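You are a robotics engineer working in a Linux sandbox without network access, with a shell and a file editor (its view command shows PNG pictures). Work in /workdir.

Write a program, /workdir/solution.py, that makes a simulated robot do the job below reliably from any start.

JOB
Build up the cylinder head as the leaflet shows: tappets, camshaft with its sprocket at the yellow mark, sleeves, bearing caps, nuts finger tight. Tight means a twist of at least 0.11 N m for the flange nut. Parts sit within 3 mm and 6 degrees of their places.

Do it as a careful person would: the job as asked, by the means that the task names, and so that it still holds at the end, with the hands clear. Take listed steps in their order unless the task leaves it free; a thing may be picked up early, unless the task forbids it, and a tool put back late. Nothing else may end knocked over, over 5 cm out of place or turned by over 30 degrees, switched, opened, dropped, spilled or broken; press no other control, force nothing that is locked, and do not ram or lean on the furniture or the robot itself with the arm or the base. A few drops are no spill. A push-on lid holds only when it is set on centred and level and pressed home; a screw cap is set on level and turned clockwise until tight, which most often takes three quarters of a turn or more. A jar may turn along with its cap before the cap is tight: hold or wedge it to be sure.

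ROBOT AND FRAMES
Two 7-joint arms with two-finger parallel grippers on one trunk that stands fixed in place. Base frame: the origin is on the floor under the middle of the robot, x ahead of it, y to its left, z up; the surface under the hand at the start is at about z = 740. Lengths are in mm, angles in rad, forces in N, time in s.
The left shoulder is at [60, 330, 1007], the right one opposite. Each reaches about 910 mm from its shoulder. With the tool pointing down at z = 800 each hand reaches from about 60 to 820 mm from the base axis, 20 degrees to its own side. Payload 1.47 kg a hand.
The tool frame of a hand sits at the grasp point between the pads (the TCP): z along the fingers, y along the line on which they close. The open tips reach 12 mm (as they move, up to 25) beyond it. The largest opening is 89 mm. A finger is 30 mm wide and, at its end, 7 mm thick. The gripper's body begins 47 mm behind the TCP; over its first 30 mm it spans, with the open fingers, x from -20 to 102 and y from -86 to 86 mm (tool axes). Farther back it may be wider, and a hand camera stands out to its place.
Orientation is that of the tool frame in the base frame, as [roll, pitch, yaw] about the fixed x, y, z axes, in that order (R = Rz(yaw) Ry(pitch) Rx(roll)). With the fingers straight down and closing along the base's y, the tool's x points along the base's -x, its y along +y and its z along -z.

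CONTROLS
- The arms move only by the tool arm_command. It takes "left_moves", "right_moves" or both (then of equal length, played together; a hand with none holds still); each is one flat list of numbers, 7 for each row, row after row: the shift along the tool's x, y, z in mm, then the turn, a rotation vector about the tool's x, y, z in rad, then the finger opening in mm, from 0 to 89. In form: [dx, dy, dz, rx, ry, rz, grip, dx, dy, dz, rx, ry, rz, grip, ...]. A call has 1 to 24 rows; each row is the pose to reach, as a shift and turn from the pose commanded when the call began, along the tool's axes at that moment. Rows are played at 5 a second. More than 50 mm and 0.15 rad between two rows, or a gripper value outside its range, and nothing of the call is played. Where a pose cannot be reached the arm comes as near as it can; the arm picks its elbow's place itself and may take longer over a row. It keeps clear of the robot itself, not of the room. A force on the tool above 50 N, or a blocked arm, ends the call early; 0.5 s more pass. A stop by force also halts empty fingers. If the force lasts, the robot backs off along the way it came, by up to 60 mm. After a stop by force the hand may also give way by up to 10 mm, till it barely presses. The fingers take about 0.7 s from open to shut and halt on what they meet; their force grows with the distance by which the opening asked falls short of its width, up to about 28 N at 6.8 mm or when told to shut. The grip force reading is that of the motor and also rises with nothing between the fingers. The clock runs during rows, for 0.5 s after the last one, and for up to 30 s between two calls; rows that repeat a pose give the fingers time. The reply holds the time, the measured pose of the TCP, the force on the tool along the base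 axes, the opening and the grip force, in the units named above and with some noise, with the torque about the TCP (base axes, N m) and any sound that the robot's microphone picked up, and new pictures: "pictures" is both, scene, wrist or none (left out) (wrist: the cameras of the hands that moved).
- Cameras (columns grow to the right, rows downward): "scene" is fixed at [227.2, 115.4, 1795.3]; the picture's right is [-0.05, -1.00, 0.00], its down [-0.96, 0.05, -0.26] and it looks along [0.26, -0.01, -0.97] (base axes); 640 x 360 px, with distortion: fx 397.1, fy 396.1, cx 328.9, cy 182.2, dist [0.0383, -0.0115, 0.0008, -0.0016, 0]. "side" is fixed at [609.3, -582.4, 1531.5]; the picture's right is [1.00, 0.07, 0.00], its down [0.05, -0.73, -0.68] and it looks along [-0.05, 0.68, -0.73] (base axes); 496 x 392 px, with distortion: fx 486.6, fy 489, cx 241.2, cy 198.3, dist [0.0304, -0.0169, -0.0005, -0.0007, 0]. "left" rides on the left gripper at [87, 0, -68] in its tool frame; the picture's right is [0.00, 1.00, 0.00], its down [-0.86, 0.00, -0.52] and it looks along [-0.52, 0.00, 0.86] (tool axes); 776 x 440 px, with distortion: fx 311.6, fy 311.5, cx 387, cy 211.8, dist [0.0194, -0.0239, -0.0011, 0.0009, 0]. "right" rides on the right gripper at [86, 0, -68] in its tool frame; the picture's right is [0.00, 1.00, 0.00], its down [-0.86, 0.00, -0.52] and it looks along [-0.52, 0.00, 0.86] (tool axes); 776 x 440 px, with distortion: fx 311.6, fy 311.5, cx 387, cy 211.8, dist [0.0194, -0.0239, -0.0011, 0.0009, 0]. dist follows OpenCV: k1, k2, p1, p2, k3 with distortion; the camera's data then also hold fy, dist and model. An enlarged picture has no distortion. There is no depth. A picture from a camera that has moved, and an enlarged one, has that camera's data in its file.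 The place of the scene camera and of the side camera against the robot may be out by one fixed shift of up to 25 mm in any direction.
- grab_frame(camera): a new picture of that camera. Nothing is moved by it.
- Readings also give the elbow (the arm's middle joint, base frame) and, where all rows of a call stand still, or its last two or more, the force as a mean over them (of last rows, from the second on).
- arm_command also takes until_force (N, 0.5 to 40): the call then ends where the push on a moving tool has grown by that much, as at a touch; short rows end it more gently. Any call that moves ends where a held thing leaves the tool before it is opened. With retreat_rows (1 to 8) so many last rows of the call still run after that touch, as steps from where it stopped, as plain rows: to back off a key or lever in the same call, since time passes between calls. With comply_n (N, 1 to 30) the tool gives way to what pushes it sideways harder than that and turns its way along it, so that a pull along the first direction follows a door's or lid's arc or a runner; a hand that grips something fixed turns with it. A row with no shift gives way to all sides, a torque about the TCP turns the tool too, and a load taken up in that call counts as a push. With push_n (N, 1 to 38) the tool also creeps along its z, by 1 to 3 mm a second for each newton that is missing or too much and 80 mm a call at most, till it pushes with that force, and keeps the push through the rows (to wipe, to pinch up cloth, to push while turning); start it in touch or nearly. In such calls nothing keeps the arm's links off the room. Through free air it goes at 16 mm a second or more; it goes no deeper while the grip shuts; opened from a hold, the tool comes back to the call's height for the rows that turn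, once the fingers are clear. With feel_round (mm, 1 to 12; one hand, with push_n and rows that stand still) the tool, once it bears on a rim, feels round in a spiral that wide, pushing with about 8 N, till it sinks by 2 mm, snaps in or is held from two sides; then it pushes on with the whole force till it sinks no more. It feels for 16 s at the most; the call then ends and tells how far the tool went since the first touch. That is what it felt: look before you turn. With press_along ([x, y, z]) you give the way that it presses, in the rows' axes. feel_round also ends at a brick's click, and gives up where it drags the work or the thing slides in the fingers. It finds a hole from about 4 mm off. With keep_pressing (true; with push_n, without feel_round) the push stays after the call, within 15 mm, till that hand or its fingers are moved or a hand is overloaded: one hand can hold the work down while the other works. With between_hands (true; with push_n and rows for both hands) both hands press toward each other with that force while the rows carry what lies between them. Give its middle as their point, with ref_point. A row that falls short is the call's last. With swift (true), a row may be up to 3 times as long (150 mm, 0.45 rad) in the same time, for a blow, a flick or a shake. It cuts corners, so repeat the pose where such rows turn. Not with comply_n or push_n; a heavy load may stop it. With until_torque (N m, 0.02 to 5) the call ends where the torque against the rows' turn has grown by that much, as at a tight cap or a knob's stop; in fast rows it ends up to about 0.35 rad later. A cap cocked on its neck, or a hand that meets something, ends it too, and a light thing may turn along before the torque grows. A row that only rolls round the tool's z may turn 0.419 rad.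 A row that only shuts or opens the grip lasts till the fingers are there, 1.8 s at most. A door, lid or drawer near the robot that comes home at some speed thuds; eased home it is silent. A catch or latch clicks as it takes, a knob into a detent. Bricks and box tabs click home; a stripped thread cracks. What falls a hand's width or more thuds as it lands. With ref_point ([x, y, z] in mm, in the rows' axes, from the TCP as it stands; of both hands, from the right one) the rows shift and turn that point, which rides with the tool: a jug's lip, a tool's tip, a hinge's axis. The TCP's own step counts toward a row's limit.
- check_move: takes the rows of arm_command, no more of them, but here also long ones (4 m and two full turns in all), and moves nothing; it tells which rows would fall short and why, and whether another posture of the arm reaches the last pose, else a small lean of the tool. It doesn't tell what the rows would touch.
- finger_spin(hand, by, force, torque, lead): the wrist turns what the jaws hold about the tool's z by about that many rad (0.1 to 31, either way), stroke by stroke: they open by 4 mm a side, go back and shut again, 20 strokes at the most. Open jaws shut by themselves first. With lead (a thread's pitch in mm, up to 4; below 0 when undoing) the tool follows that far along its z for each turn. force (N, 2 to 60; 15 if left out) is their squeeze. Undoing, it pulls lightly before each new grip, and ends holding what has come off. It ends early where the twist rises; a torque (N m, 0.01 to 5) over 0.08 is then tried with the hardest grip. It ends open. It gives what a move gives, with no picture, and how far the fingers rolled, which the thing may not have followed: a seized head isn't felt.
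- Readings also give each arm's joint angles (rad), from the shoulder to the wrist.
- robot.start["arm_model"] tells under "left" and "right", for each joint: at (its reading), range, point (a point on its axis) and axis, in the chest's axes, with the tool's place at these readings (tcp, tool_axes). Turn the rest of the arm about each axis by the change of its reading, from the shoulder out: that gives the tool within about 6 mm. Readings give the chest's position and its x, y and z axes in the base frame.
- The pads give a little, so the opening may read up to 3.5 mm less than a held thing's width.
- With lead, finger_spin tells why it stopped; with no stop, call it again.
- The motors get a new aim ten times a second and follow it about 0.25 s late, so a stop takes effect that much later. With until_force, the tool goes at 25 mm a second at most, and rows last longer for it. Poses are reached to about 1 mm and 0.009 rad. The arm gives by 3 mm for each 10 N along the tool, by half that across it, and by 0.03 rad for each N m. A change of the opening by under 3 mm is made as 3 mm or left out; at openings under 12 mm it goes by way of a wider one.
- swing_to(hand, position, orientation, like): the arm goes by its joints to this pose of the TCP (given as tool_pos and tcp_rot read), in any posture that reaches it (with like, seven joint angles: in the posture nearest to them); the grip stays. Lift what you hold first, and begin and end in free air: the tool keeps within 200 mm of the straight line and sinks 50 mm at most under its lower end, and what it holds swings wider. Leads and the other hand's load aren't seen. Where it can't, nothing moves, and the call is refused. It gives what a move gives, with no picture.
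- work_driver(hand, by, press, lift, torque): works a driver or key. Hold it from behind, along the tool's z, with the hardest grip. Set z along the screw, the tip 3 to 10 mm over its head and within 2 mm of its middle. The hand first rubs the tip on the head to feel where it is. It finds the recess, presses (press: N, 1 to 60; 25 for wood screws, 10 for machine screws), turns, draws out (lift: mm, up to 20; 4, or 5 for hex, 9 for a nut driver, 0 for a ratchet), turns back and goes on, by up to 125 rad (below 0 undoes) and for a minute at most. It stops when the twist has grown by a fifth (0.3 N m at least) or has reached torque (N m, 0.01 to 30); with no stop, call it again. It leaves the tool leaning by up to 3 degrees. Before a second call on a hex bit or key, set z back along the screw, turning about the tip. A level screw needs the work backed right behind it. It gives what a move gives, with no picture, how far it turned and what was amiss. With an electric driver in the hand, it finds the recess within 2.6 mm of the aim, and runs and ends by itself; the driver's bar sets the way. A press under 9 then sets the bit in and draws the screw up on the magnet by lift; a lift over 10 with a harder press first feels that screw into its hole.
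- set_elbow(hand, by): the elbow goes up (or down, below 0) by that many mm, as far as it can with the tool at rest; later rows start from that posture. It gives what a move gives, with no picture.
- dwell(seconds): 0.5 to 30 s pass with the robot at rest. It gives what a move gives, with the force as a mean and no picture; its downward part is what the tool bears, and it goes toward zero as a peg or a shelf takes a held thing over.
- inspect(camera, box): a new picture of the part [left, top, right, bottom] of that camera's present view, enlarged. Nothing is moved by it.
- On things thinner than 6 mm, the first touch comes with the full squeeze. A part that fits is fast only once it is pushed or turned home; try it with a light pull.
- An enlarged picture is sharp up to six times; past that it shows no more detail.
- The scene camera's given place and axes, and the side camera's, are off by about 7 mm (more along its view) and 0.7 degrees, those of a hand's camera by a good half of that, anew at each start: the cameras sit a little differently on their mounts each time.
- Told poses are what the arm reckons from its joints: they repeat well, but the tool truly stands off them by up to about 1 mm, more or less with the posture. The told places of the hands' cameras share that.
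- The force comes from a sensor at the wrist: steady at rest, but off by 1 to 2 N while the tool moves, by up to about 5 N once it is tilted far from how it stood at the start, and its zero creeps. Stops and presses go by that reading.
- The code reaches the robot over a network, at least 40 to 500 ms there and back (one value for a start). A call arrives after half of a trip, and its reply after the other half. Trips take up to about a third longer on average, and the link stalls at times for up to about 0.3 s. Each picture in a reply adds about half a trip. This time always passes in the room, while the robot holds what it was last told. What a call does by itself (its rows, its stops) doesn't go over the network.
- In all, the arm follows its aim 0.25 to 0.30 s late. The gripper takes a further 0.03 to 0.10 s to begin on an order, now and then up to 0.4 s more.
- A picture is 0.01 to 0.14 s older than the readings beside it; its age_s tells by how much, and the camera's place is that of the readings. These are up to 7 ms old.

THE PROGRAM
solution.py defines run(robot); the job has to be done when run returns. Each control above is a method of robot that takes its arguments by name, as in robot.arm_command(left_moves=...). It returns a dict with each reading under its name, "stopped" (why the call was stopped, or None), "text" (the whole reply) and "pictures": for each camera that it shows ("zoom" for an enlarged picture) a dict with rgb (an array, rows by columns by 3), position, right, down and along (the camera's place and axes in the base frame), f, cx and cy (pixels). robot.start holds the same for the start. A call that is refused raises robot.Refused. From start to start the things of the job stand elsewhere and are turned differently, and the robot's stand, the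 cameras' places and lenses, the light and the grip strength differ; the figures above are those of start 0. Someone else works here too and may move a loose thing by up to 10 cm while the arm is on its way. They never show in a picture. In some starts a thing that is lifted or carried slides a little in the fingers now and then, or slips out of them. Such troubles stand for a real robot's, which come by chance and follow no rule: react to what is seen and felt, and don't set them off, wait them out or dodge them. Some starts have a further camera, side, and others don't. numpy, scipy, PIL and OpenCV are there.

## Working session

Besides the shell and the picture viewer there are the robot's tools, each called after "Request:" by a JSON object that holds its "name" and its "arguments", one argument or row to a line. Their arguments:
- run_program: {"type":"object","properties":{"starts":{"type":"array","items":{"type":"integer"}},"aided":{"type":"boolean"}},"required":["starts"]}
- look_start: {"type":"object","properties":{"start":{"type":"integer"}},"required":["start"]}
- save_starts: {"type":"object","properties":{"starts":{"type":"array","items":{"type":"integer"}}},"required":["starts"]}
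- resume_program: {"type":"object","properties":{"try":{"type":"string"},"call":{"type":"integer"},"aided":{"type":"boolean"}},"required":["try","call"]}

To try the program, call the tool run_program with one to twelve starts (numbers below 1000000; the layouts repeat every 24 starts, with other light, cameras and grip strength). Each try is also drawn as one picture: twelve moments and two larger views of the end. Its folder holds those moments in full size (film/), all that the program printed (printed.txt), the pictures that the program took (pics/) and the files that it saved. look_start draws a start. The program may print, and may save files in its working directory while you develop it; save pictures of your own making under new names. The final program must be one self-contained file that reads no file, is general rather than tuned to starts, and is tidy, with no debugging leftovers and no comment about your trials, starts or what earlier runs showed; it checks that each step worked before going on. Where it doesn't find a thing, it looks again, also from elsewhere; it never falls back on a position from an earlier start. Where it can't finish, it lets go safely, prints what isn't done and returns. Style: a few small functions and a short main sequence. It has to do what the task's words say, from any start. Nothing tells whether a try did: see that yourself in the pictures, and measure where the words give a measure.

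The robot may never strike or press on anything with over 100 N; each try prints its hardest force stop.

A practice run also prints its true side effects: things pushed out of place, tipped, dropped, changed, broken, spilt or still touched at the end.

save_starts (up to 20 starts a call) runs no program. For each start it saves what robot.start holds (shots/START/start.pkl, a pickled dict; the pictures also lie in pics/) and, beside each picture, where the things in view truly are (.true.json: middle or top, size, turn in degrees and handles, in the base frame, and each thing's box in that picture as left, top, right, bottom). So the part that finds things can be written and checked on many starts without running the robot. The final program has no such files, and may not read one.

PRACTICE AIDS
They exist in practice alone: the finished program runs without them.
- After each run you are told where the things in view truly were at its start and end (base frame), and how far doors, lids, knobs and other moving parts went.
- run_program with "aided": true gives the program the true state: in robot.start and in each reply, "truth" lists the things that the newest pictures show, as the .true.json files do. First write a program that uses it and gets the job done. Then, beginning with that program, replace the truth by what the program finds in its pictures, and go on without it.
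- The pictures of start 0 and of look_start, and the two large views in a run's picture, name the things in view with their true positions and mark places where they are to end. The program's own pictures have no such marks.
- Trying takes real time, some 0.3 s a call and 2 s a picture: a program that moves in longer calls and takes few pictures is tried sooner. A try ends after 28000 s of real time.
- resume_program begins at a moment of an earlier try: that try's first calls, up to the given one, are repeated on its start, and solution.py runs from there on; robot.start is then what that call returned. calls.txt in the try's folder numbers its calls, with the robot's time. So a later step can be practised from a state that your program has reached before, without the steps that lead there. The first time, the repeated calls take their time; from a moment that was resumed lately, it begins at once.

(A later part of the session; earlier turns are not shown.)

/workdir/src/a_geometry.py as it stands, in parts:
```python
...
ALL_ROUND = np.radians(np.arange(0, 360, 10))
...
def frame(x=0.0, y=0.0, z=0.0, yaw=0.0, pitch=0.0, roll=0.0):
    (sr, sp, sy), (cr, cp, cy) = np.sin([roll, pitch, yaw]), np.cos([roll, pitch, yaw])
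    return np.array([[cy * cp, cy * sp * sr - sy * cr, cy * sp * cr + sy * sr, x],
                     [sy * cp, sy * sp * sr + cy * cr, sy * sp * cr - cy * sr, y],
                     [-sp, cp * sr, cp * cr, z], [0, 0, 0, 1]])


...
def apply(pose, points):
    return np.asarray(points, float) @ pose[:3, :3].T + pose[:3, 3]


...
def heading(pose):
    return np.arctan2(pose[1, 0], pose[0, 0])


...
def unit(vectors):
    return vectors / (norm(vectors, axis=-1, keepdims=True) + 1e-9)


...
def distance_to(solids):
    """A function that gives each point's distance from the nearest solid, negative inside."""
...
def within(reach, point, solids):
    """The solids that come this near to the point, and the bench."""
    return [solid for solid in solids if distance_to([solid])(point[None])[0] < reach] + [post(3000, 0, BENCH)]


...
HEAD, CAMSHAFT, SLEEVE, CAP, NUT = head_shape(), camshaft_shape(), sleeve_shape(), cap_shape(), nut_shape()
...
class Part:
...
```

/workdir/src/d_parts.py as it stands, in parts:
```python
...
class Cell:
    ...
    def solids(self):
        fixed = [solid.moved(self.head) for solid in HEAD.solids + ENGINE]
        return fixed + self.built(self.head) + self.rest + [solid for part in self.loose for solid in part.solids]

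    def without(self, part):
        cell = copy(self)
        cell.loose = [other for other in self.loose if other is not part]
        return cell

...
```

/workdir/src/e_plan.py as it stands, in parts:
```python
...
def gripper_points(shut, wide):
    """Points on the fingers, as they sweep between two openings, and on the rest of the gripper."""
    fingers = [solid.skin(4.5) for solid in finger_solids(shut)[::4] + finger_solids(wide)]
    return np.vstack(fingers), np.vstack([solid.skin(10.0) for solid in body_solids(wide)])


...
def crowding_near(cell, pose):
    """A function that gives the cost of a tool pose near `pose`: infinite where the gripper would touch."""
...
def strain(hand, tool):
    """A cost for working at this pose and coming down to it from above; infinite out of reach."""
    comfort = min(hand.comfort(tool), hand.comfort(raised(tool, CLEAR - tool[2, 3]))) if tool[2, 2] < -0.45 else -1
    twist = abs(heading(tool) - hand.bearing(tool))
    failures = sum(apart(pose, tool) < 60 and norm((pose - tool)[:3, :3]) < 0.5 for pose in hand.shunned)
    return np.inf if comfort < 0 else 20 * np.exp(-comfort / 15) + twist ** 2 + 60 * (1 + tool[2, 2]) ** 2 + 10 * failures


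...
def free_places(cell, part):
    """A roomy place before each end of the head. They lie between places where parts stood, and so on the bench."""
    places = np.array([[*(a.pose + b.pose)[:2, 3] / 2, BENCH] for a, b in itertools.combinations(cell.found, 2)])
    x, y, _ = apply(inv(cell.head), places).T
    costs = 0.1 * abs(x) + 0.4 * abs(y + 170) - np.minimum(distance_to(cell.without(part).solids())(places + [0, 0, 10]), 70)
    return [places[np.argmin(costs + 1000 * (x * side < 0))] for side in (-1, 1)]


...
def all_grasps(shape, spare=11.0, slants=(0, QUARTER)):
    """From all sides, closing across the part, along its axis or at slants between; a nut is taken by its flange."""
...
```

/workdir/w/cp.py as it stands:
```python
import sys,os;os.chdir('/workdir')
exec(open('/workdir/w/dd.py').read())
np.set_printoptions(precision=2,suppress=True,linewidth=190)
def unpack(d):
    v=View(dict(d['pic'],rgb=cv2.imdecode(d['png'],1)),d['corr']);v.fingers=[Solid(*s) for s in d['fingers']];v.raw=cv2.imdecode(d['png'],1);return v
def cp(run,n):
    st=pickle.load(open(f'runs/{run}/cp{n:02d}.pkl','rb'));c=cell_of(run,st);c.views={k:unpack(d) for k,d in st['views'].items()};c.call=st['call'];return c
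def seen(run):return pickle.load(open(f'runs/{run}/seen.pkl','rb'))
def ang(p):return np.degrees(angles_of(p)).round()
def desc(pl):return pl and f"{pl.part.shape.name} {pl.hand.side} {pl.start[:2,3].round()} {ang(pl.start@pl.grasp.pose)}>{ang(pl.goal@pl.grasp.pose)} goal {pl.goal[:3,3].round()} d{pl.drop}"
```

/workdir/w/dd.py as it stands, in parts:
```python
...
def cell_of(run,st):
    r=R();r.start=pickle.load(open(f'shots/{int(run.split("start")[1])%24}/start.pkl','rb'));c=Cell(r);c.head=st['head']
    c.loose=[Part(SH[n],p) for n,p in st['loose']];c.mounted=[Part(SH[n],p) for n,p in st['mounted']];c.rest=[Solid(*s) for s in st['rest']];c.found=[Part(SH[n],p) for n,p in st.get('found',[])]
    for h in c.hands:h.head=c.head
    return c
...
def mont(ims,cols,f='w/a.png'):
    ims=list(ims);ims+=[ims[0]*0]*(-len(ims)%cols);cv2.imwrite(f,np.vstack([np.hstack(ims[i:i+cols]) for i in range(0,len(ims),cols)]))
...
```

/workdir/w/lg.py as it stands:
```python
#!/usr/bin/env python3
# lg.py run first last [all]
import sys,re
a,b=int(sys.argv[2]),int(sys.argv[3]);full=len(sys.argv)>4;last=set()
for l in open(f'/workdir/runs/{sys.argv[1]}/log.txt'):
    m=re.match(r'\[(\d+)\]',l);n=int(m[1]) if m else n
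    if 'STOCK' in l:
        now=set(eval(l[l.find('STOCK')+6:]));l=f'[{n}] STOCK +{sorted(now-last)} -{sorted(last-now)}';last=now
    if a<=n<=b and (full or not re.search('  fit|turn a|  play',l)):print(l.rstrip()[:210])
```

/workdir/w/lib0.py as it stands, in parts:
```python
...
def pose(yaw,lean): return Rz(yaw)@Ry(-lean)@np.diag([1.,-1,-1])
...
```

```bash
cd /workdir && ls runs/042_start54 | head -30; ls runs/042_start54/film; cat w/dd.py; cat w/d6.py; cat src/zdebug.txt
```

```text
calls.txt
cp00.pkl
cp01.pkl
cp02.pkl
cp03.pkl
cp04.pkl
cp05.pkl
cp06.pkl
cp07.pkl
cp08.pkl
cp09.pkl
cp10.pkl
cp11.pkl
cp12.pkl
cp13.pkl
cp14.pkl
film
film.png
log.txt
pics
printed.txt
seen.pkl
solution.py
v0056_see_loose.jpg
v0056_see_loose.pkl
v0064_see_held.jpg
v0064_see_held.pkl
v0065_see_head.jpg
v0065_see_head.pkl
v0070_see_head.jpg
00_0s.png
01_56s.png
02_104s.png
03_175s.png
04_254s.png
05_397s.png
06_555s.png
07_801s.png
08_938s.png
09_1163s.png
10_1364s.png
11_1605s.png
import sys;exec(open('/workdir/w/plan1.py').read().split("if __name__")[0].replace('def search_for(*a):pass',''))
DEBUG=lambda *a:0
SH={s.name:s for s in(SMALL_TAPPET,LARGE_TAPPET,SLEEVE,CAP,NUT,CAMSHAFT)}
def load(run):return pickle.load(open(f'/workdir/runs/{run}/data.pkl','rb'))
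def rgb(d):return cv2.imdecode(d['png'],1)
def view(d):
    v=View(dict(d['pic'],rgb=rgb(d)),d['corr']);v.fingers=[s.moved(d['tool']) for s in finger_solids(d['gap'])];v.raw=rgb(d);return v
def cell_of(run,st):
    r=R();r.start=pickle.load(open(f'shots/{int(run.split("start")[1])%24}/start.pkl','rb'));c=Cell(r);c.head=st['head']
    c.loose=[Part(SH[n],p) for n,p in st['loose']];c.mounted=[Part(SH[n],p) for n,p in st['mounted']];c.rest=[Solid(*s) for s in st['rest']];c.found=[Part(SH[n],p) for n,p in st.get('found',[])]
    for h in c.hands:h.head=c.head
    return c
def dots(im,v,pts,col=(0,255,0),k=1):
    for u in v.project(pts):
        if abs(u).max()<3000:cv2.circle(im,(int((u[0]*k+(k-1)/2)*16),int((u[1]*k+(k-1)/2)*16)),14,col,-1,cv2.LINE_AA,4)
    return im
def mont(ims,cols,f='w/a.png'):
    ims=list(ims);ims+=[ims[0]*0]*(-len(ims)%cols);cv2.imwrite(f,np.vstack([np.hstack(ims[i:i+cols]) for i in range(0,len(ims),cols)]))
RUNS=[f'029_start{s}' for s in(9,13,15,16,17,19,23,3)]
exec(open('w/dd.py').read())
rng=np.random.default_rng(int(sys.argv[1]))
def show(c,q):
    c.loose.append(q);t0=time.time();row=[]
    for k in range(4):
        pl=plan_righting(c,q)
        if not pl:row.append('NONE');break
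        g=apply(inv(pl.grasp.pose),q.shape.middle(np.eye(4)))
        row.append(f"{pl.hand.side[0]} w{pl.grasp.width:.0f}{'E' if abs(pl.grasp.pose[2,1])>.5 else ''} b{pl.grasp.cost/3:.0f} {np.degrees(angles_of(pl.start@pl.grasp.pose)).astype(int)}>{np.degrees(angles_of(pl.goal@pl.grasp.pose)).astype(int)} s{pl.grasp.spare} d{pl.drop} z{pl.goal[2,2]:.1f}")
        c.loose.remove(q);p=pl.goal;z=p[2,2];want=0 if z>.75 or z<-.8 and q.shape is SLEEVE else np.pi if z<-.8 else 1.8 if q.shape is NUT else QUARTER
        ax=np.cross([0,0,1],p[:3,2]+[1e-4,0,0]);p=from_twist(np.r_[0,0,0,unit(ax)*(want-np.arccos(np.clip(z,-1,1)))])@p
        q=Part(q.shape,q.shape.laid(p,np.r_[q.shape.middle(pl.goal)[:2],BENCH]));c.loose.append(q)
        if q.upright:break
    c.loose.remove(q);return ' | '.join(row)+' t%.0f'%(time.time()-t0)
for n in range(int(sys.argv[2])):
    s=int(rng.integers(24));c=make(s);shape=[NUT,SLEEVE,CAP,NUT][n%4];k={NUT:11,SLEEVE:7,CAP:9}[shape]
    cam=[p for p in c.loose if p.shape is CAMSHAFT][0];c.mounted=SEATS[:k];c.loose=[p for p in c.loose if p.shape not in [x.shape for x in c.mounted]]
    src=[p for p in c.loose if p.shape is shape][rng.integers(2)];c.loose.remove(src)
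    tilt=[frame(roll=1.83) if shape is NUT else frame(pitch=QUARTER),frame(pitch=np.pi)][int(rng.random()<.3)]
    while 1:
        f=rng.random();pt=src.pose[:3,3]*(1-f)+c.head[:3,3]*f+np.r_[rng.normal(size=2)*25,0];x,y,_=apply(inv(c.head),pt)
        pt[2]=BENCH+(58 if abs(x)<142 and abs(y)<51 else 0);pose=shape.laid(frame(yaw=rng.random()*7)@tilt,pt)
        if y<70 and distance_to(c.solids())(apply(pose,shape.edges[:,:3])+[0,0,.6]).min()>.5:break
    print(s,shape.name[:3],(int(x),int(y)),'z%.0f'%pose[2,2],show(c,Part(shape,pose)),flush=True)

# ======== debug hooks ========
import pickle,time,sys,base64,traceback,os
np.set_printoptions(precision=2,suppress=True,linewidth=190)
LOG=open('log.txt','w');T0=time.time();CALLS=[0];NPIC=[0];ROBOT=[None]
def log(*a):print(f'[{CALLS[0]}]',*a,file=LOG,flush=True)
DEBUG=log
def tw(p):return to_twist(p)*[1,1,1,57.3,57.3,57.3]
class Counting:
    def __init__(s,r):s.r=r;s.start=r.start;s.Refused=r.Refused
    def __getattr__(s,n):
        f=getattr(s.r,n)
        def g(**k):
            r=f(**k);CALLS[0]+=1;s.last=r;return r
        return g
_vi=View.__init__
def vi(self,picture,correction,fingers=()):
    _vi(self,picture,correction);self.fingers=list(fingers);self.picture=picture;self.correction=correction
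View.__init__=vi
_refine=refine
SHOW={'see_held','see_head','see_seated','see_loose'}
def overlay(view,shape,pose,blockers,name):
    im=view.picture['rgb'][:,:,::-1].copy()
    for u in view.project(shape.visible(pose,view.eye,view.fingers+list(blockers))[0]):
        if abs(u).max()<2000:cv2.circle(im,(int(u[0]*16),int(u[1]*16)),14,(0,255,0),-1,cv2.LINE_AA,4)
    cv2.putText(im,name,(5,15),0,.5,(0,0,255),1);cv2.imwrite(name+'.jpg',im)
def refine(view,shape,guess,slack,span=1.5,blockers=(),axes=None):
    pose,score=_refine(view,shape,guess,slack,span,blockers,axes)
    f=sys._getframe(1);names=[f.f_code.co_name,f.f_back.f_code.co_name]
    who=next((n for n in names if n in SHOW),None)
    if who:
        a=guess if axes is None else axes
        log('  fit',who,shape.name,'d',tw(inv(a)@pose@inv(guess)@a),'score %.2f'%score)
        name='v%04d_%s'%(CALLS[0],who)
        if who=='see_held' or score>getattr(view,'best',-1):
            view.best=score;overlay(view,shape,pose,blockers,name)
            pickle.dump(dict(pic={k:v for k,v in view.picture.items() if k!='rgb'},corr=view.correction,fingers=[(s.pose,s.half,s.radius) for s in view.fingers],
              blockers=[(s.pose,s.half,s.radius) for s in blockers],shape=shape.name,guess=getattr(view,'guess0',guess),pose=pose,axes=axes,png=cv2.imencode('.png',view.picture['rgb'])[1]),open(name+'.pkl','wb'))
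        view.guess0=getattr(view,'guess0',guess)
    return pose,score
_play=Hand.play
def play(self,poses,grips=None,**o):
    r=_play(self,poses,grips,**o);who=sys._getframe(1).f_code.co_name
    if r or who not in('move','turn','grip_anew','set_grip'):log('  play',who,self.side[0],len(poses),'err',(self.pose-poses[-1])[:3,3],'z %.1f'%self.pose[2,3],'F',self.reading('wrist_force'),'T',self.reading('torque'),'gap',self.gap,(self.reply['stopped'] or '')[:75], 'SOUND '+self.reply['text'][self.reply['text'].find('sound'):][:80].replace('\n',' ') if 'sound' in self.reply['text'] else '')
    return r
Hand.play=play
def wrap(name,before=None,after=None):
    f=globals()[name]
    def g(*a,**k):
        if before:before(*a,**k)
        try:r=f(*a,**k)
        except Trouble as e:
            if not getattr(e,'told',0):log('TROUBLE in',name,e);print('TROUBLE',CALLS[0],name,e);e.told=1
            raise
        if after:after(r,*a,**k)
        return r
    globals()[name]=g
def ang(p):return np.degrees(angles_of(p)).round()
wrap('pick',lambda c,p:log('PICK',p.part.shape.name,p.hand.side,'at',p.start[:2,3],ang(p.start@p.grasp.pose),'->',(inv(c.head)@p.goal)[:2,3].round(),ang(p.goal@p.grasp.pose),'drop',p.drop,'comfort %.0f %.0f'%(p.hand.comfort(p.start@p.grasp.pose),p.hand.comfort(p.goal@p.grasp.pose)),'t %.0f'%(time.time()-T0)))
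wrap('insert',None,lambda r,c,p,*a:log('INSERTED joints',p.hand.reading('joint angles')))
wrap('press_home')
def truth(name):return [(t.get('centre'),t.get('tilt')) for t in getattr(ROBOT[0],'last',{}).get('truth',[]) if t['name'].endswith(name)]
wrap('set_down',lambda c,p:log('SETDOWN',p.goal[:3,3],'hand',p.hand.pose[:3,3],p.hand.gap,truth(p.part.shape.name)),lambda r,c,p:log('AFTER',truth(p.part.shape.name)))
wrap('choose')
wrap('see_seated',None,lambda r,*a:log('SEATED',np.round(r,2)))
wrap('calibrate',None,lambda r,h,g:log('CAL',h.side,h.head[:3,3],np.degrees(heading(h.head)).round(2),tw(h.correction)))
wrap('fit_head',None,lambda r,h,g,p:log('  fit_head',h.side,r[1][:3,3],np.degrees(heading(r[1])).round(2),round(r[2],2)))
wrap('take_stock',None,lambda r,h,c,*a:log('STOCK',[(p.shape.name[:3]+('' if p.upright else '~%.0f'%p.pose[2,2]),*p.middle[:2].astype(int).tolist()) for p in c.loose]))
SH={s.name:s for s in(SMALL_TAPPET,LARGE_TAPPET,SLEEVE,CAP,NUT,CAMSHAFT)}
def pack(v):return dict(pic={k:x for k,x in v.picture.items() if k!='rgb'},corr=v.correction,fingers=[(s.pose,s.half,s.radius) for s in v.fingers],png=cv2.imencode('.jpg',v.picture['rgb'],[1,97])[1])
def unpack(d):return View(dict(d['pic'],rgb=cv2.imdecode(d['png'],1)),d['corr'],[Solid(*s) for s in d['fingers']])
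def state(cell):return dict(call=CALLS[0],head=cell.head,found=[(p.shape.name,p.pose) for p in cell.found],loose=[(p.shape.name,p.pose) for p in cell.loose],mounted=[(p.shape.name,p.pose) for p in cell.mounted],rest=[(s.pose,s.half,s.radius) for s in cell.rest],
      at_work=cell.hands.index(cell.at_work),hands=[dict(head=h.head,correction=h.correction,mount=h.mount,grip=h.grip,lens={k:v for k,v in h.lens.picture.items() if k!='rgb'}) for h in cell.hands])
def checkpoint(cell):
    pickle.dump(dict(state(cell),views={k:pack(v) for k,v in cell.views.items()}),open('cp%02d.pkl'%len(cell.mounted),'wb'));log('CHECKPOINT',len(cell.mounted),'call',CALLS[0],'t %.0f'%(time.time()-T0))
def before_mount(c,s):
    checkpoint(c)
    if len(c.mounted)>=STOP:raise SystemExit
wrap('mount',before_mount)
SEEN=[]
_look=Hand.look
def look(self,at=None,width=None):
    v=_look(self,at,width);f=sys._getframe(1);who=f.f_code.co_name
    if who in('examine','look_down','identify','see_loose','find_camshaft') and f.f_locals['cell'].at_work:
        SEEN.append(dict(pack(v),who=who,state=state(f.f_locals['cell']),at=at,lookout=f.f_locals.get('lookout'),shape=getattr(f.f_locals.get('shape'),'name',0),truth=ROBOT[0].last.get('truth'),side=self.side,tool=self.pose,gap=self.gap))
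    return v
Hand.look=look
wrap('examine',None,lambda r,c,s,p:log('EXAMINE',s.name,p.round(),'->',None if r[0] is None else (s.middle(r[0]).round(1),r[0][:3,2].round(2)),'%.2f'%r[1],truth(s.name),'t %.0f'%(time.time()-T0)))
wrap('screw_down');wrap('tighten')
_run=run
def restore(robot):
    st=pickle.loads(base64.b64decode(RESUME));CALLS[0]=st['call']
    robot.start=dict(robot.start);robot.start['pictures']={s:dict(h['lens'],rgb=np.zeros((440,776,3),np.uint8)) for s,h in zip(('left','right'),st['hands'])}
    robot.start.setdefault('chest position',[0,0,1006.9])
    if 'left_tool_pos' not in robot.start or 'right_tool_pos' not in robot.start:
        r=robot.dwell(seconds=.5);robot.start.update({k:v for k,v in r.items() if k!='pictures'})
    cell=Cell(robot);cell.head=st['head'];cell.found=[Part(SH[n],p) for n,p in st['found']];cell.views={k:unpack(d) for k,d in st['views'].items()};cell.at_work=cell.hands[st['at_work']]
    cell.loose=[next((q for q in cell.found if np.array_equal(q.pose,p)),Part(SH[n],p)) for n,p in st['loose']];cell.mounted=[Part(SH[n],p) for n,p in st['mounted']];cell.rest=[Solid(*s) for s in st['rest']]
    for h,d in zip(cell.hands,st['hands']):h.head,h.correction,h.mount,h.grip=d['head'],d['correction'],d['mount'],d['grip']
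    return cell

_carry=carry;RNG=np.random.default_rng()
def carry(cell,plan,goal):
    n=len(cell.mounted);h=plan.hand
    if sys._getframe(1).f_code.co_name=='insert' and n in DROPS:
        DROPS.remove(n);goals=[*plan_way(cell,plan,goal),goal];path=[p for a,b in zip((h.aim,*goals),goals) for p in line(a,b,20.)]
        k=int(RNG.integers(1,min(22,len(path)-1)));at=apply(inv(cell.head),(path[k]@plan.held)[:3,3]).round();log('TESTDROP row',k,'of',len(path),at);print('TESTDROP',CALLS[0],n,at)
        h.play(path[:k+2],[h.grip]*(k-1)+[min(89,h.gap+8)]*3);h.set_grip(0);raise Trouble('test drop')
    return _carry(cell,plan,goal)
def run(robot):
    robot=ROBOT[0]=Counting(robot)
    try:
        if RESUME:
            cell=restore(robot)
            if 'experiment' in globals():return experiment(cell)
            for seat in SEATS[len(cell.mounted):]:
                mount(cell,seat)
                if seat.shape is CAMSHAFT:survey(cell)
            for h in cell.hands:withdraw(h)
        else:_run(robot)
    except SystemExit:pass
    except Trouble as e:log(traceback.format_exc());print('STOPPED',e)
    finally:pickle.dump(SEEN,open('seen.pkl','wb'))
    print('real %.0f s'%(time.time()-T0))
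```

```bash
cd /workdir && cat > w/e1.py <<'E'
exec(open('/workdir/w/cp.py').read())
S=seen('042_start54');ex=[d for d in S if d['who']=='examine'][-2:]
ld=[d for d in S if d['who']=='look_down'][-2:]
ims=[cv2.resize(unpack(d).raw[:,:,::-1],(776,440)) for d in ex+ld];mont(ims,2)
c=cell_of('042_start54',ex[-1]['state'])
print(c.head[:3,3],np.degrees(heading(c.head)),apply(inv(c.head),[614,-171.9,747.8]))
for s in c.rest:print(apply(inv(c.head),s.pose[:3,3]),s.half)
E
OMP_NUM_THREADS=1 python3 w/e1.py; grep -n "stopped\|force" runs/042_start46/log.txt | head; cat runs/042_start46/printed.txt; grep -n -i "force of\|50 N\|above" runs/042_start46/calls.txt | head
```

```text
[685.98 -29.88 739.73] -88.1775729491021 [139.66 -76.46   8.07]
[ -59.71 -146.52    4.27] (75.0, 28.0, 4.0)
[-109.7  -147.27   17.27] (8.0, 28.0, 17.0)
[  -9.71 -145.77   17.27] (8.0, 28.0, 17.0)
71:[126]   play <genexpr> r 6 err [0.72 0.03 3.15] z 852.4 F [ 0.   1.3 -0.5] T [-0.22  0.02 -0.03] gap 27.6 stopped in row 6 (right hand): the force on the tool changed by as much as  
95:[150]   play feel_round l 2 err [-0.42 -0.27 -3.11] z 844.5 F [-1.9  0.1  1.6] T [ 0.12 -0.07  0.05] gap 32.8 stopped in row 2 (left hand): it sank and bears again, or is held from two  
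117:[171]   play <genexpr> l 6 err [ 0.11 -0.39  3.13] z 855.1 F [-1.  -0.4  0.5] T [0.12 0.01 0.03] gap 27.6 stopped in row 6 (left hand): the force on the tool changed by as much as w 
158:[210]   play <genexpr> r 23 err [-0.51  0.06  8.1 ] z 773.3 F [1.3 0.  0.1] T [-0.01  0.18 -0.04] gap 12.8 stopped in row 20 (right hand): the force on the tool changed by as much as 
212:[282]   play <genexpr> l 5 err [ 0.35 -0.3   5.61] z 887.0 F [-1.2  1.2  2.5] T [-0.07 -0.02 -0.02] gap 8.0 stopped in row 5 (left hand): the force on the tool changed by as much as w 
240:[310]   play <genexpr> r 13 err [-0.04  0.29 25.12] z 911.1 F [ 0.3 -0.4 -0.6] T [-0.11  0.14 -0.03] gap 11.6 stopped in row 6 (right hand): the force on the tool changed by as much as  
241:[311]   play feel_round r 2 err [ -0.5  -0.6 -28.9] z 882.2 F [0.7 0.4 0.9] T [-0.07  0.1  -0.01] gap 11.6 stopped in row 2 (right hand): it sank and bears again, or is held from two 
247:[321]   play <genexpr> r 5 err [0.14 0.76 5.22] z 888.5 F [0.2 0.1 0.9] T [-0.09  0.1   0.  ] gap 10.0 stopped in row 5 (right hand): the force on the tool changed by as much as  
260:[334]   play bear_down r 2 err [ 8.65  2.15 35.62] z 884.0 F [-1.7  1.   2.1] T [-0.12  0.16  0.  ] gap 7.6 stopped in row 1 (right hand): the force on the tool passed its limit at 50 
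283:[354]   play <genexpr> l 13 err [0.14 0.17 8.96] z 896.3 F [-0.8  0.7  1.2] T [-0.07 -0.03 -0.04] gap 20.0 stopped in row 13 (left hand): the force on the tool changed by as much as  
TROUBLE 510 pick the fingers missed the nut
real 3878 s
```

View /workdir/w/a.png

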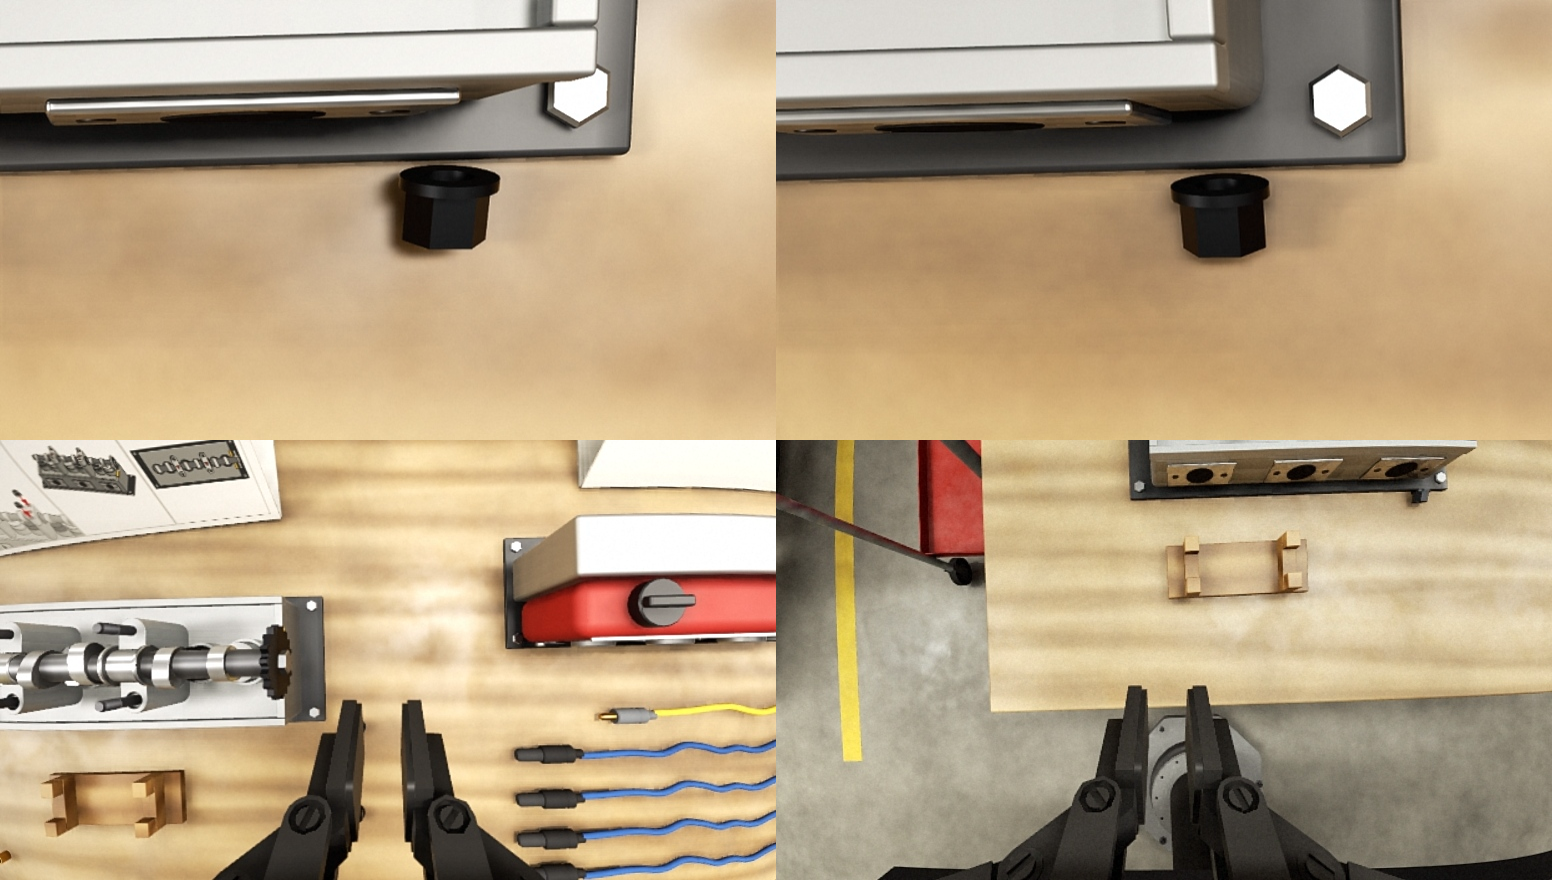

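```bash
cd /workdir && cat > w/e2.py <<'E'
exec(open('/workdir/w/cp.py').read())
S=seen('042_start54');ex=[d for d in S if d['who']=='examine'][-2:]
c=cell_of('042_start54',ex[-1]['state'])
z=unit(np.array([-.97,-.02,-.23]));x=unit(np.cross([0,0,1],z));P=np.eye(4);P[:3,:3]=np.c_[x,np.cross(z,x),z];P[:3,3]=np.array([614,-171.9,747.8])-z*5.75
q=Part(NUT,P);c.loose.append(q)
print([ (p.shape.name,p.middle) for p in c.loose]);pl=free_places(c,q);print(pl,apply(inv(c.head),pl))
here=crowding_near(c.without(q),P)
G=all_grasps(NUT,5.0,tuple(np.radians(range(-72,91,18))))
spins=np.arctan2(P[2,1],P[2,0])+ALL_ROUND[::2]
sol=c.without(q).solids();close=distance_to(within(75,P[:3,3],sol));near=distance_to(within(150,P[:3,3],sol))
R=[]
for g in G:
  for s in spins:
    t=P@frame(yaw=s)@g.pose
    if t[2,2]>-.45:continue
    st=min(strain(h,t) for h in c.hands)
    if st==np.inf:continue
    f,b=(apply(t,p) for p in gripper_points(g.width+1,g.width+g.spare))
    R.append((min(close(f).min()-1,near(b).min()-4),close(f).min(),near(b).min(),st,g.cost/3,g.width,ang(t),apply(inv(c.head),f[close(f).argmin()]),apply(inv(t),b[near(b).argmin()])))
R.sort(key=lambda r:-r[0])
for r in R[:25]:print(*[np.round(v,1) for v in r])
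E
OMP_NUM_THREADS=1 python3 w/e2.py; python3 w/lg.py 042_start46 310 345 all | cut -c1-240 | grep -v "fit see_seated"
```

```text
[('nut', array([ 614. , -171.9,  747.8]))]
[array([520.22, 173.78, 740.  ]), array([ 520.64, -156.92,  740.  ])] [[-208.83 -159.2     0.27]
 [ 121.72 -169.29    0.27]]
-1.1 -0.1 18.3 36.7 9.0 11.5 [-27. -59. 115.] [147.9 -56.8  47.4] [-56. -17. -86.]
-1.1 -0.1 18.3 36.7 9.0 11.5 [-27. -59. 115.] [147.9 -56.8  47.4] [-56. -17. -86.]
-1.1 -0.1 18.3 36.7 9.0 11.5 [-27. -59. 115.] [147.9 -56.8  47.4] [-56. -17. -86.]
-1.1 -0.1 18.3 36.7 9.0 11.5 [-27. -59. 115.] [147.9 -56.8  47.4] [-56. -17. -86.]
-1.1 -0.1 18.3 36.7 9.0 11.5 [-27. -59. 115.] [147.9 -56.8  47.4] [-56. -17. -86.]
-1.1 -0.1 18.3 36.7 9.0 11.5 [-27. -59. 115.] [147.9 -56.8  47.4] [-56. -17. -86.]
-1.6 -0.6 5.1 15.1 6.0 18.4 [  11.   -4. -126.] [147.4 -55.3  64.7] [ -8.  -33.7 -32. ]
-1.6 -0.6 5.1 15.1 6.0 18.4 [  11.   -4. -126.] [147.4 -55.3  64.7] [ -8.  -33.7 -32. ]
-1.9 -0.9 23.2 17.8 9.0 11.5 [-24. -55. 111.] [147.1 -56.2  44.7] [  8.   29.7 -32. ]
-1.9 -0.9 23.2 17.8 9.0 11.5 [-24. -55. 111.] [147.1 -56.2  44.7] [  8.   29.7 -32. ]
-1.9 -0.9 23.2 17.8 9.0 11.5 [-24. -55. 111.] [147.1 -56.2  44.7] [  8.   29.7 -32. ]
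-1.9 -0.9 23.2 17.8 9.0 11.5 [-24. -55. 111.] [147.1 -56.2  44.7] [  8.   29.7 -32. ]
-1.9 -0.9 23.2 17.8 9.0 11.5 [-24. -55. 111.] [147.1 -56.2  44.7] [  8.   29.7 -32. ]
-1.9 -0.9 23.2 17.8 9.0 11.5 [-24. -55. 111.] [147.1 -56.2  44.7] [  8.   29.7 -32. ]
-2.1 -1.1 6.3 5.9 8.0 18.2 [ -4. -25.  21.] [126.2 -94.2  -0.8] [110.  15. -55.]
-2.1 -1.1 6.3 5.9 8.0 18.2 [ -4. -25.  21.] [126.2 -94.2  -0.8] [110.  15. -55.]
-2.2 -1.2 18.9 15.1 9.0 11.5 [-21. -50. 108.] [144.4 -56.3  45.2] [  8.   29.7 -32. ]
-2.2 -1.2 18.9 15.1 9.0 11.5 [-21. -50. 108.] [144.4 -56.3  45.2] [  8.   29.7 -32. ]
-2.2 -1.2 18.9 15.1 9.0 11.5 [-21. -50. 108.] [144.4 -56.3  45.2] [  8.   29.7 -32. ]
-2.2 -1.2 18.9 15.1 9.0 11.5 [-21. -50. 108.] [144.4 -56.3  45.2] [  8.   29.7 -32. ]
-2.2 -1.2 18.9 15.1 9.0 11.5 [-21. -50. 108.] [144.4 -56.3  45.2] [  8.   29.7 -32. ]
-2.2 -1.2 18.9 15.1 9.0 11.5 [-21. -50. 108.] [144.4 -56.3  45.2] [  8.   29.7 -32. ]
-2.3 -1.3 13.1 22.0 11.0 11.5 [-15. -26.  98.] [144.6 -56.2  44.9] [  8.   29.7 -32. ]
-2.3 -1.3 13.1 22.0 11.0 11.5 [-15. -26.  98.] [144.6 -56.2  44.9] [  8.   29.7 -32. ]
-2.3 -1.3 13.1 22.0 11.0 11.5 [-15. -26.  98.] [144.6 -56.2  44.9] [  8.   29.7 -32. ]
[310]   play <genexpr> r 13 err [-0.04  0.29 25.12] z 911.1 F [ 0.3 -0.4 -0.6] T [-0.11  0.14 -0.03] gap 11.6 stopped in row 6 (right hand): the force on the tool changed by as much as
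[311]   play feel_round r 2 err [ -0.5  -0.6 -28.9] z 882.2 F [0.7 0.4 0.9] T [-0.07  0.1  -0.01] gap 11.6 stopped in row 2 (right hand): it sank and bears again, or is held from two
[311] home [-0.54 -0.31  4.22] tool axes [ 0.92  0.34 -4.15]
[312] INSERTED joints [ 0.2   0.77  0.29  1.3  -0.48  0.82  0.74]
[316]   fit see_head head d [0.07 0.03 0.23 0.01 0.02 0.  ] score 0.78
[318]   play settle r 2 err [ 0.44 -0.14 -0.18] z 909.1 F [ 0.3  0.9 -0.1] T [-0.15  0.05  0.  ] gap 18.8
[319]   play <genexpr> r 7 err [ 0.54 -0.04 -0.08] z 893.2 F [ 0.5  0.7 -0.6] T [-0.11  0.07 -0.01] gap 18.8
[321]   play <genexpr> r 5 err [0.14 0.76 5.22] z 888.5 F [0.2 0.1 0.9] T [-0.09  0.1   0.  ] gap 10.0 stopped in row 5 (right hand): the force on the tool changed by as much as
[322]   play bear_down r 2 err [-0.05 -0.03  3.8 ] z 888.3 F [-1.7 -0.5  4.6] T [-0.13  0.09 -0.01] gap 10.0
[323]   play bear_down r 2 err [ 1.07 -1.5   7.  ] z 887.5 F [-0.3  0.1  7.3] T [-0.03  0.11  0.  ] gap 12.4
[324]   play bear_down r 2 err [ 0.65 -0.53 11.2 ] z 887.7 F [-3.6 -1.1 11.8] T [-0.14  0.06 -0.03] gap 7.6
[325]   play bear_down r 2 err [ 1.45 -0.25 15.  ] z 887.5 F [-4.2 -1.2 15.9] T [-0.11  0.01 -0.03] gap 7.6
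[326]   play bear_down r 2 err [ 2.5   0.05 18.8 ] z 887.3 F [-5.6 -2.8 20.5] T [-0.12  0.06 -0.02] gap 7.6
[327]   play bear_down r 2 err [ 3.8   0.65 20.1 ] z 887.2 F [-2.1  0.  20.3] T [-0.08 -0.01 -0.02] gap 7.6
[328]   play bear_down r 2 err [ 4.22  0.65 21.62] z 887.2 F [-1.  -0.5 21.1] T [-0.07 -0.05 -0.02] gap 7.6
[329]   play bear_down r 2 err [ 4.67  0.47 25.32] z 886.9 F [-4.3 -1.9 25.7] T [-0.09 -0.03 -0.03] gap 7.6
[330]   play bear_down r 2 err [ 5.65  0.95 27.1 ] z 886.8 F [-4.1 -1.2 27.1] T [-0.09 -0.04 -0.03] gap 7.6
[331]   play bear_down r 2 err [ 6.57  1.15 30.9 ] z 886.6 F [-3.  -1.2 30.8] T [-0.05 -0.11 -0.04] gap 7.6
[332]   play bear_down r 2 err [ 7.22  1.45 32.52] z 886.4 F [-2.7 -0.8 32.8] T [-0.05 -0.11 -0.04] gap 7.6
[333]   play bear_down r 2 err [ 7.7   1.75 35.14] z 885.4 F [-3.8 -2.  35.7] T [-0.04 -0.13 -0.05] gap 7.6
[334]   play bear_down r 2 err [ 8.65  2.15 35.62] z 884.0 F [-1.7  1.   2.1] T [-0.12  0.16  0.  ] gap 7.6 stopped in row 1 (right hand): the force on the tool passed its limit at 50
[334] PRESSED -0.3 right [ 0. -8. 16.]
[335]   play press_home r 1 err [0. 0. 0.] z 884.0 F [-2.   0.9  2.2] T [-0.1   0.14  0.  ] gap 7.6
[338]   fit see_head head d [-0.02 -0.1  -0.51  0.02  0.01 -0.02] score 0.77
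[338] SEATED 0.67
[338] CHECKPOINT 9 call 338 t 1308
[340] PICK bearing cap left at [730.04 210.96] [ -0. -20.   7.] -> [-50.   0.] [ -0. -20.  -4.] drop 2 comfort 11 34 t 1315
[342]   play <genexpr> l 21 err [ 0.02  0.74 -0.05] z 815.2 F [-0.9  0.5  1.2] T [-0.09 -0.07 -0.05] gap 31.2
[343] STOCK +[] -[('sle', 558, 233)]
[344]   fit see_loose bearing cap d [0.11 0.1  0.   0.   0.   0.04] score 0.84
[344]   fit see_loose bearing cap d [-0.29 -0.72  0.    0.    0.    0.03] score 0.84
[344]   fit see_loose bearing cap d [0.07 0.11 0.   0.   0.   0.01] score 0.55
[344]   fit see_loose bearing cap d [-0.33 -0.72  0.    0.    0.    0.04] score 0.55
[345]   play <genexpr> l 4 err [0.42 0.17 0.25] z 800.5 F [-0.3  0.9  1.2] T [-0.15  0.   -0.06] gap 31.2
```

```bash
cd /workdir && for r in runs/042_* runs/037_*; do echo -n "$(basename $r): "; awk '/play bear_down/{match($0,/gap [0-9.]+/);g=substr($0,RSTART+4,RLENGTH-4); match($0,/F \[[^]]*\]/); n=split(substr($0,RSTART+3,RLENGTH-4),a," "); if(a[n]>m)m=a[n]; if(g!=lg){s=s" "g;lg=g}} /PRESSED/{printf "[%s | %s N %s] ",s,m,$3; s="";m=0;lg=""}' $r/log.txt; echo; done
```

```text
042_start36: [ 0.0 | 32.7 N 2.0] [ 0.0 | 32.7 N 1.7] [ 8.0 8.4 8.8 9.2 8.4 | 32.5 N 1.7] [ 8.8 9.2 9.6 | 22.8 N -0.8] 
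042_start38: [ 8.4 8.7 9.3 | 22.3 N -0.6] [ 8.1 8.4 8.1 8.4 8.7 | 23.2 N -0.3] 
042_start42: [ 9.9 9.7 8.8 | 21.4 N 0.2] [ 7.7 | 32.7 N 0.1] 
042_start45: [ 8.1 8.5 8.7 9.2 9.7 | 37.4 N 5.5] [ 7.6 | 38.4 N 1.2] [ 7.6 | 27.5 N 0.3] 
042_start46: [ 8.0 8.4 | 21.4 N 0.2] [ 10.0 12.4 7.6 | 35.7 N -0.3] 
042_start54: [ 9.7 7.7 | 22. N 0.3] [ 7.7 | 37.6 N 2.0] [ 8.8 9.2 | 21.4 N -0.1] 
042_start56: [ 10.9 7.6 | 21.9 N 0.2] [ 7.9 | 22.1 N 0.2] 
042_start57: [ 10.0 7.6 | 27.2 N 0.4] [ 8.1 | 22.1 N 0.3] 
042_start61: [ 0.0 | 21.4 N 0.2] [ 11.6 | 10.8 N -6.2] [ 9.2 9.7 10.0 11.9 | 21.8 N -1.6] 
042_start63: [ 12.7 9.1 7.7 | 22.7 N -0.4] [ 7.9 8.4 8.9 | 21.8 N -0.5] 
042_start64: [ 9.9 7.6 | 21.7 N 0.2] [ 9.2 9.7 | 22.3 N -1.1] 
042_start65: [ 8.2 | 22.2 N -0.2] [ 8.2 8.5 | 27.5 N -0.5] 
037_start24: [ 8.0 8.4 8.0 | 21.8 N -0.2] [ 8.0 | 22.6 N -0.0] 
037_start25: [ 8.3 8.1 | 21.3 N -0.2] [ 8.1 8.3 | 22.4 N -0.1] 
037_start26: [ 9.6 7.6 | 37.6 N 2.0] [ 9.2 8.8 9.2 | 21.5 N -0.6] [ 8.0 8.4 | 21.6 N -0.6] 
037_start27: [ 9.2 9.7 7.6 | 21.2 N -0.3] [ 7.6 | 38.6 N 1.9] [ 8.9 9.2 9.7 | 22.6 N -0.5] 
037_start28: [ 9.6 10.0 9.6 10.0 | 21.7 N 0.5] [ 7.6 | 21.8 N -0.6] 
037_start29: [ 9.6 7.7 | 29.4 N 0.8] [ 8.0 8.3 8.0 | 21.2 N -0.5] 
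037_start30: [ 9.7 7.6 | 38.2 N 4.9] [ 9.2 9.7 10.3 8.7 8.5 | 37.9 N 4.7] [ 9.2 9.9 10.3 8.5 | 37.5 N 4.7] 
037_start31: [ 9.9 7.6 | 37.3 N 2.1] [ 9.1 9.5 | 22.3 N -0.2] [ 8.0 8.4 8.7 | 22. N -0.7] 
037_start32: [ 11.5 | 13.5 N -3.3] [ 8.3 | 22.1 N 0.7] [ 8.0 | 21.1 N 0.4] 
037_start34: [ 9.8 | 21.2 N -1.2] [ 8.2 | 21.2 N -2.0] 
037_start35: [ 9.9 7.7 | 22.3 N -0.2] [ 9.7 7.7 | 21.2 N -0.0] 
037_start68: [ 8.1 8.5 8.8 9.2 | 38.9 N 0.9] [ 8.1 8.5 8.1 8.5 8.8 | 38.2 N 0.8] 
```

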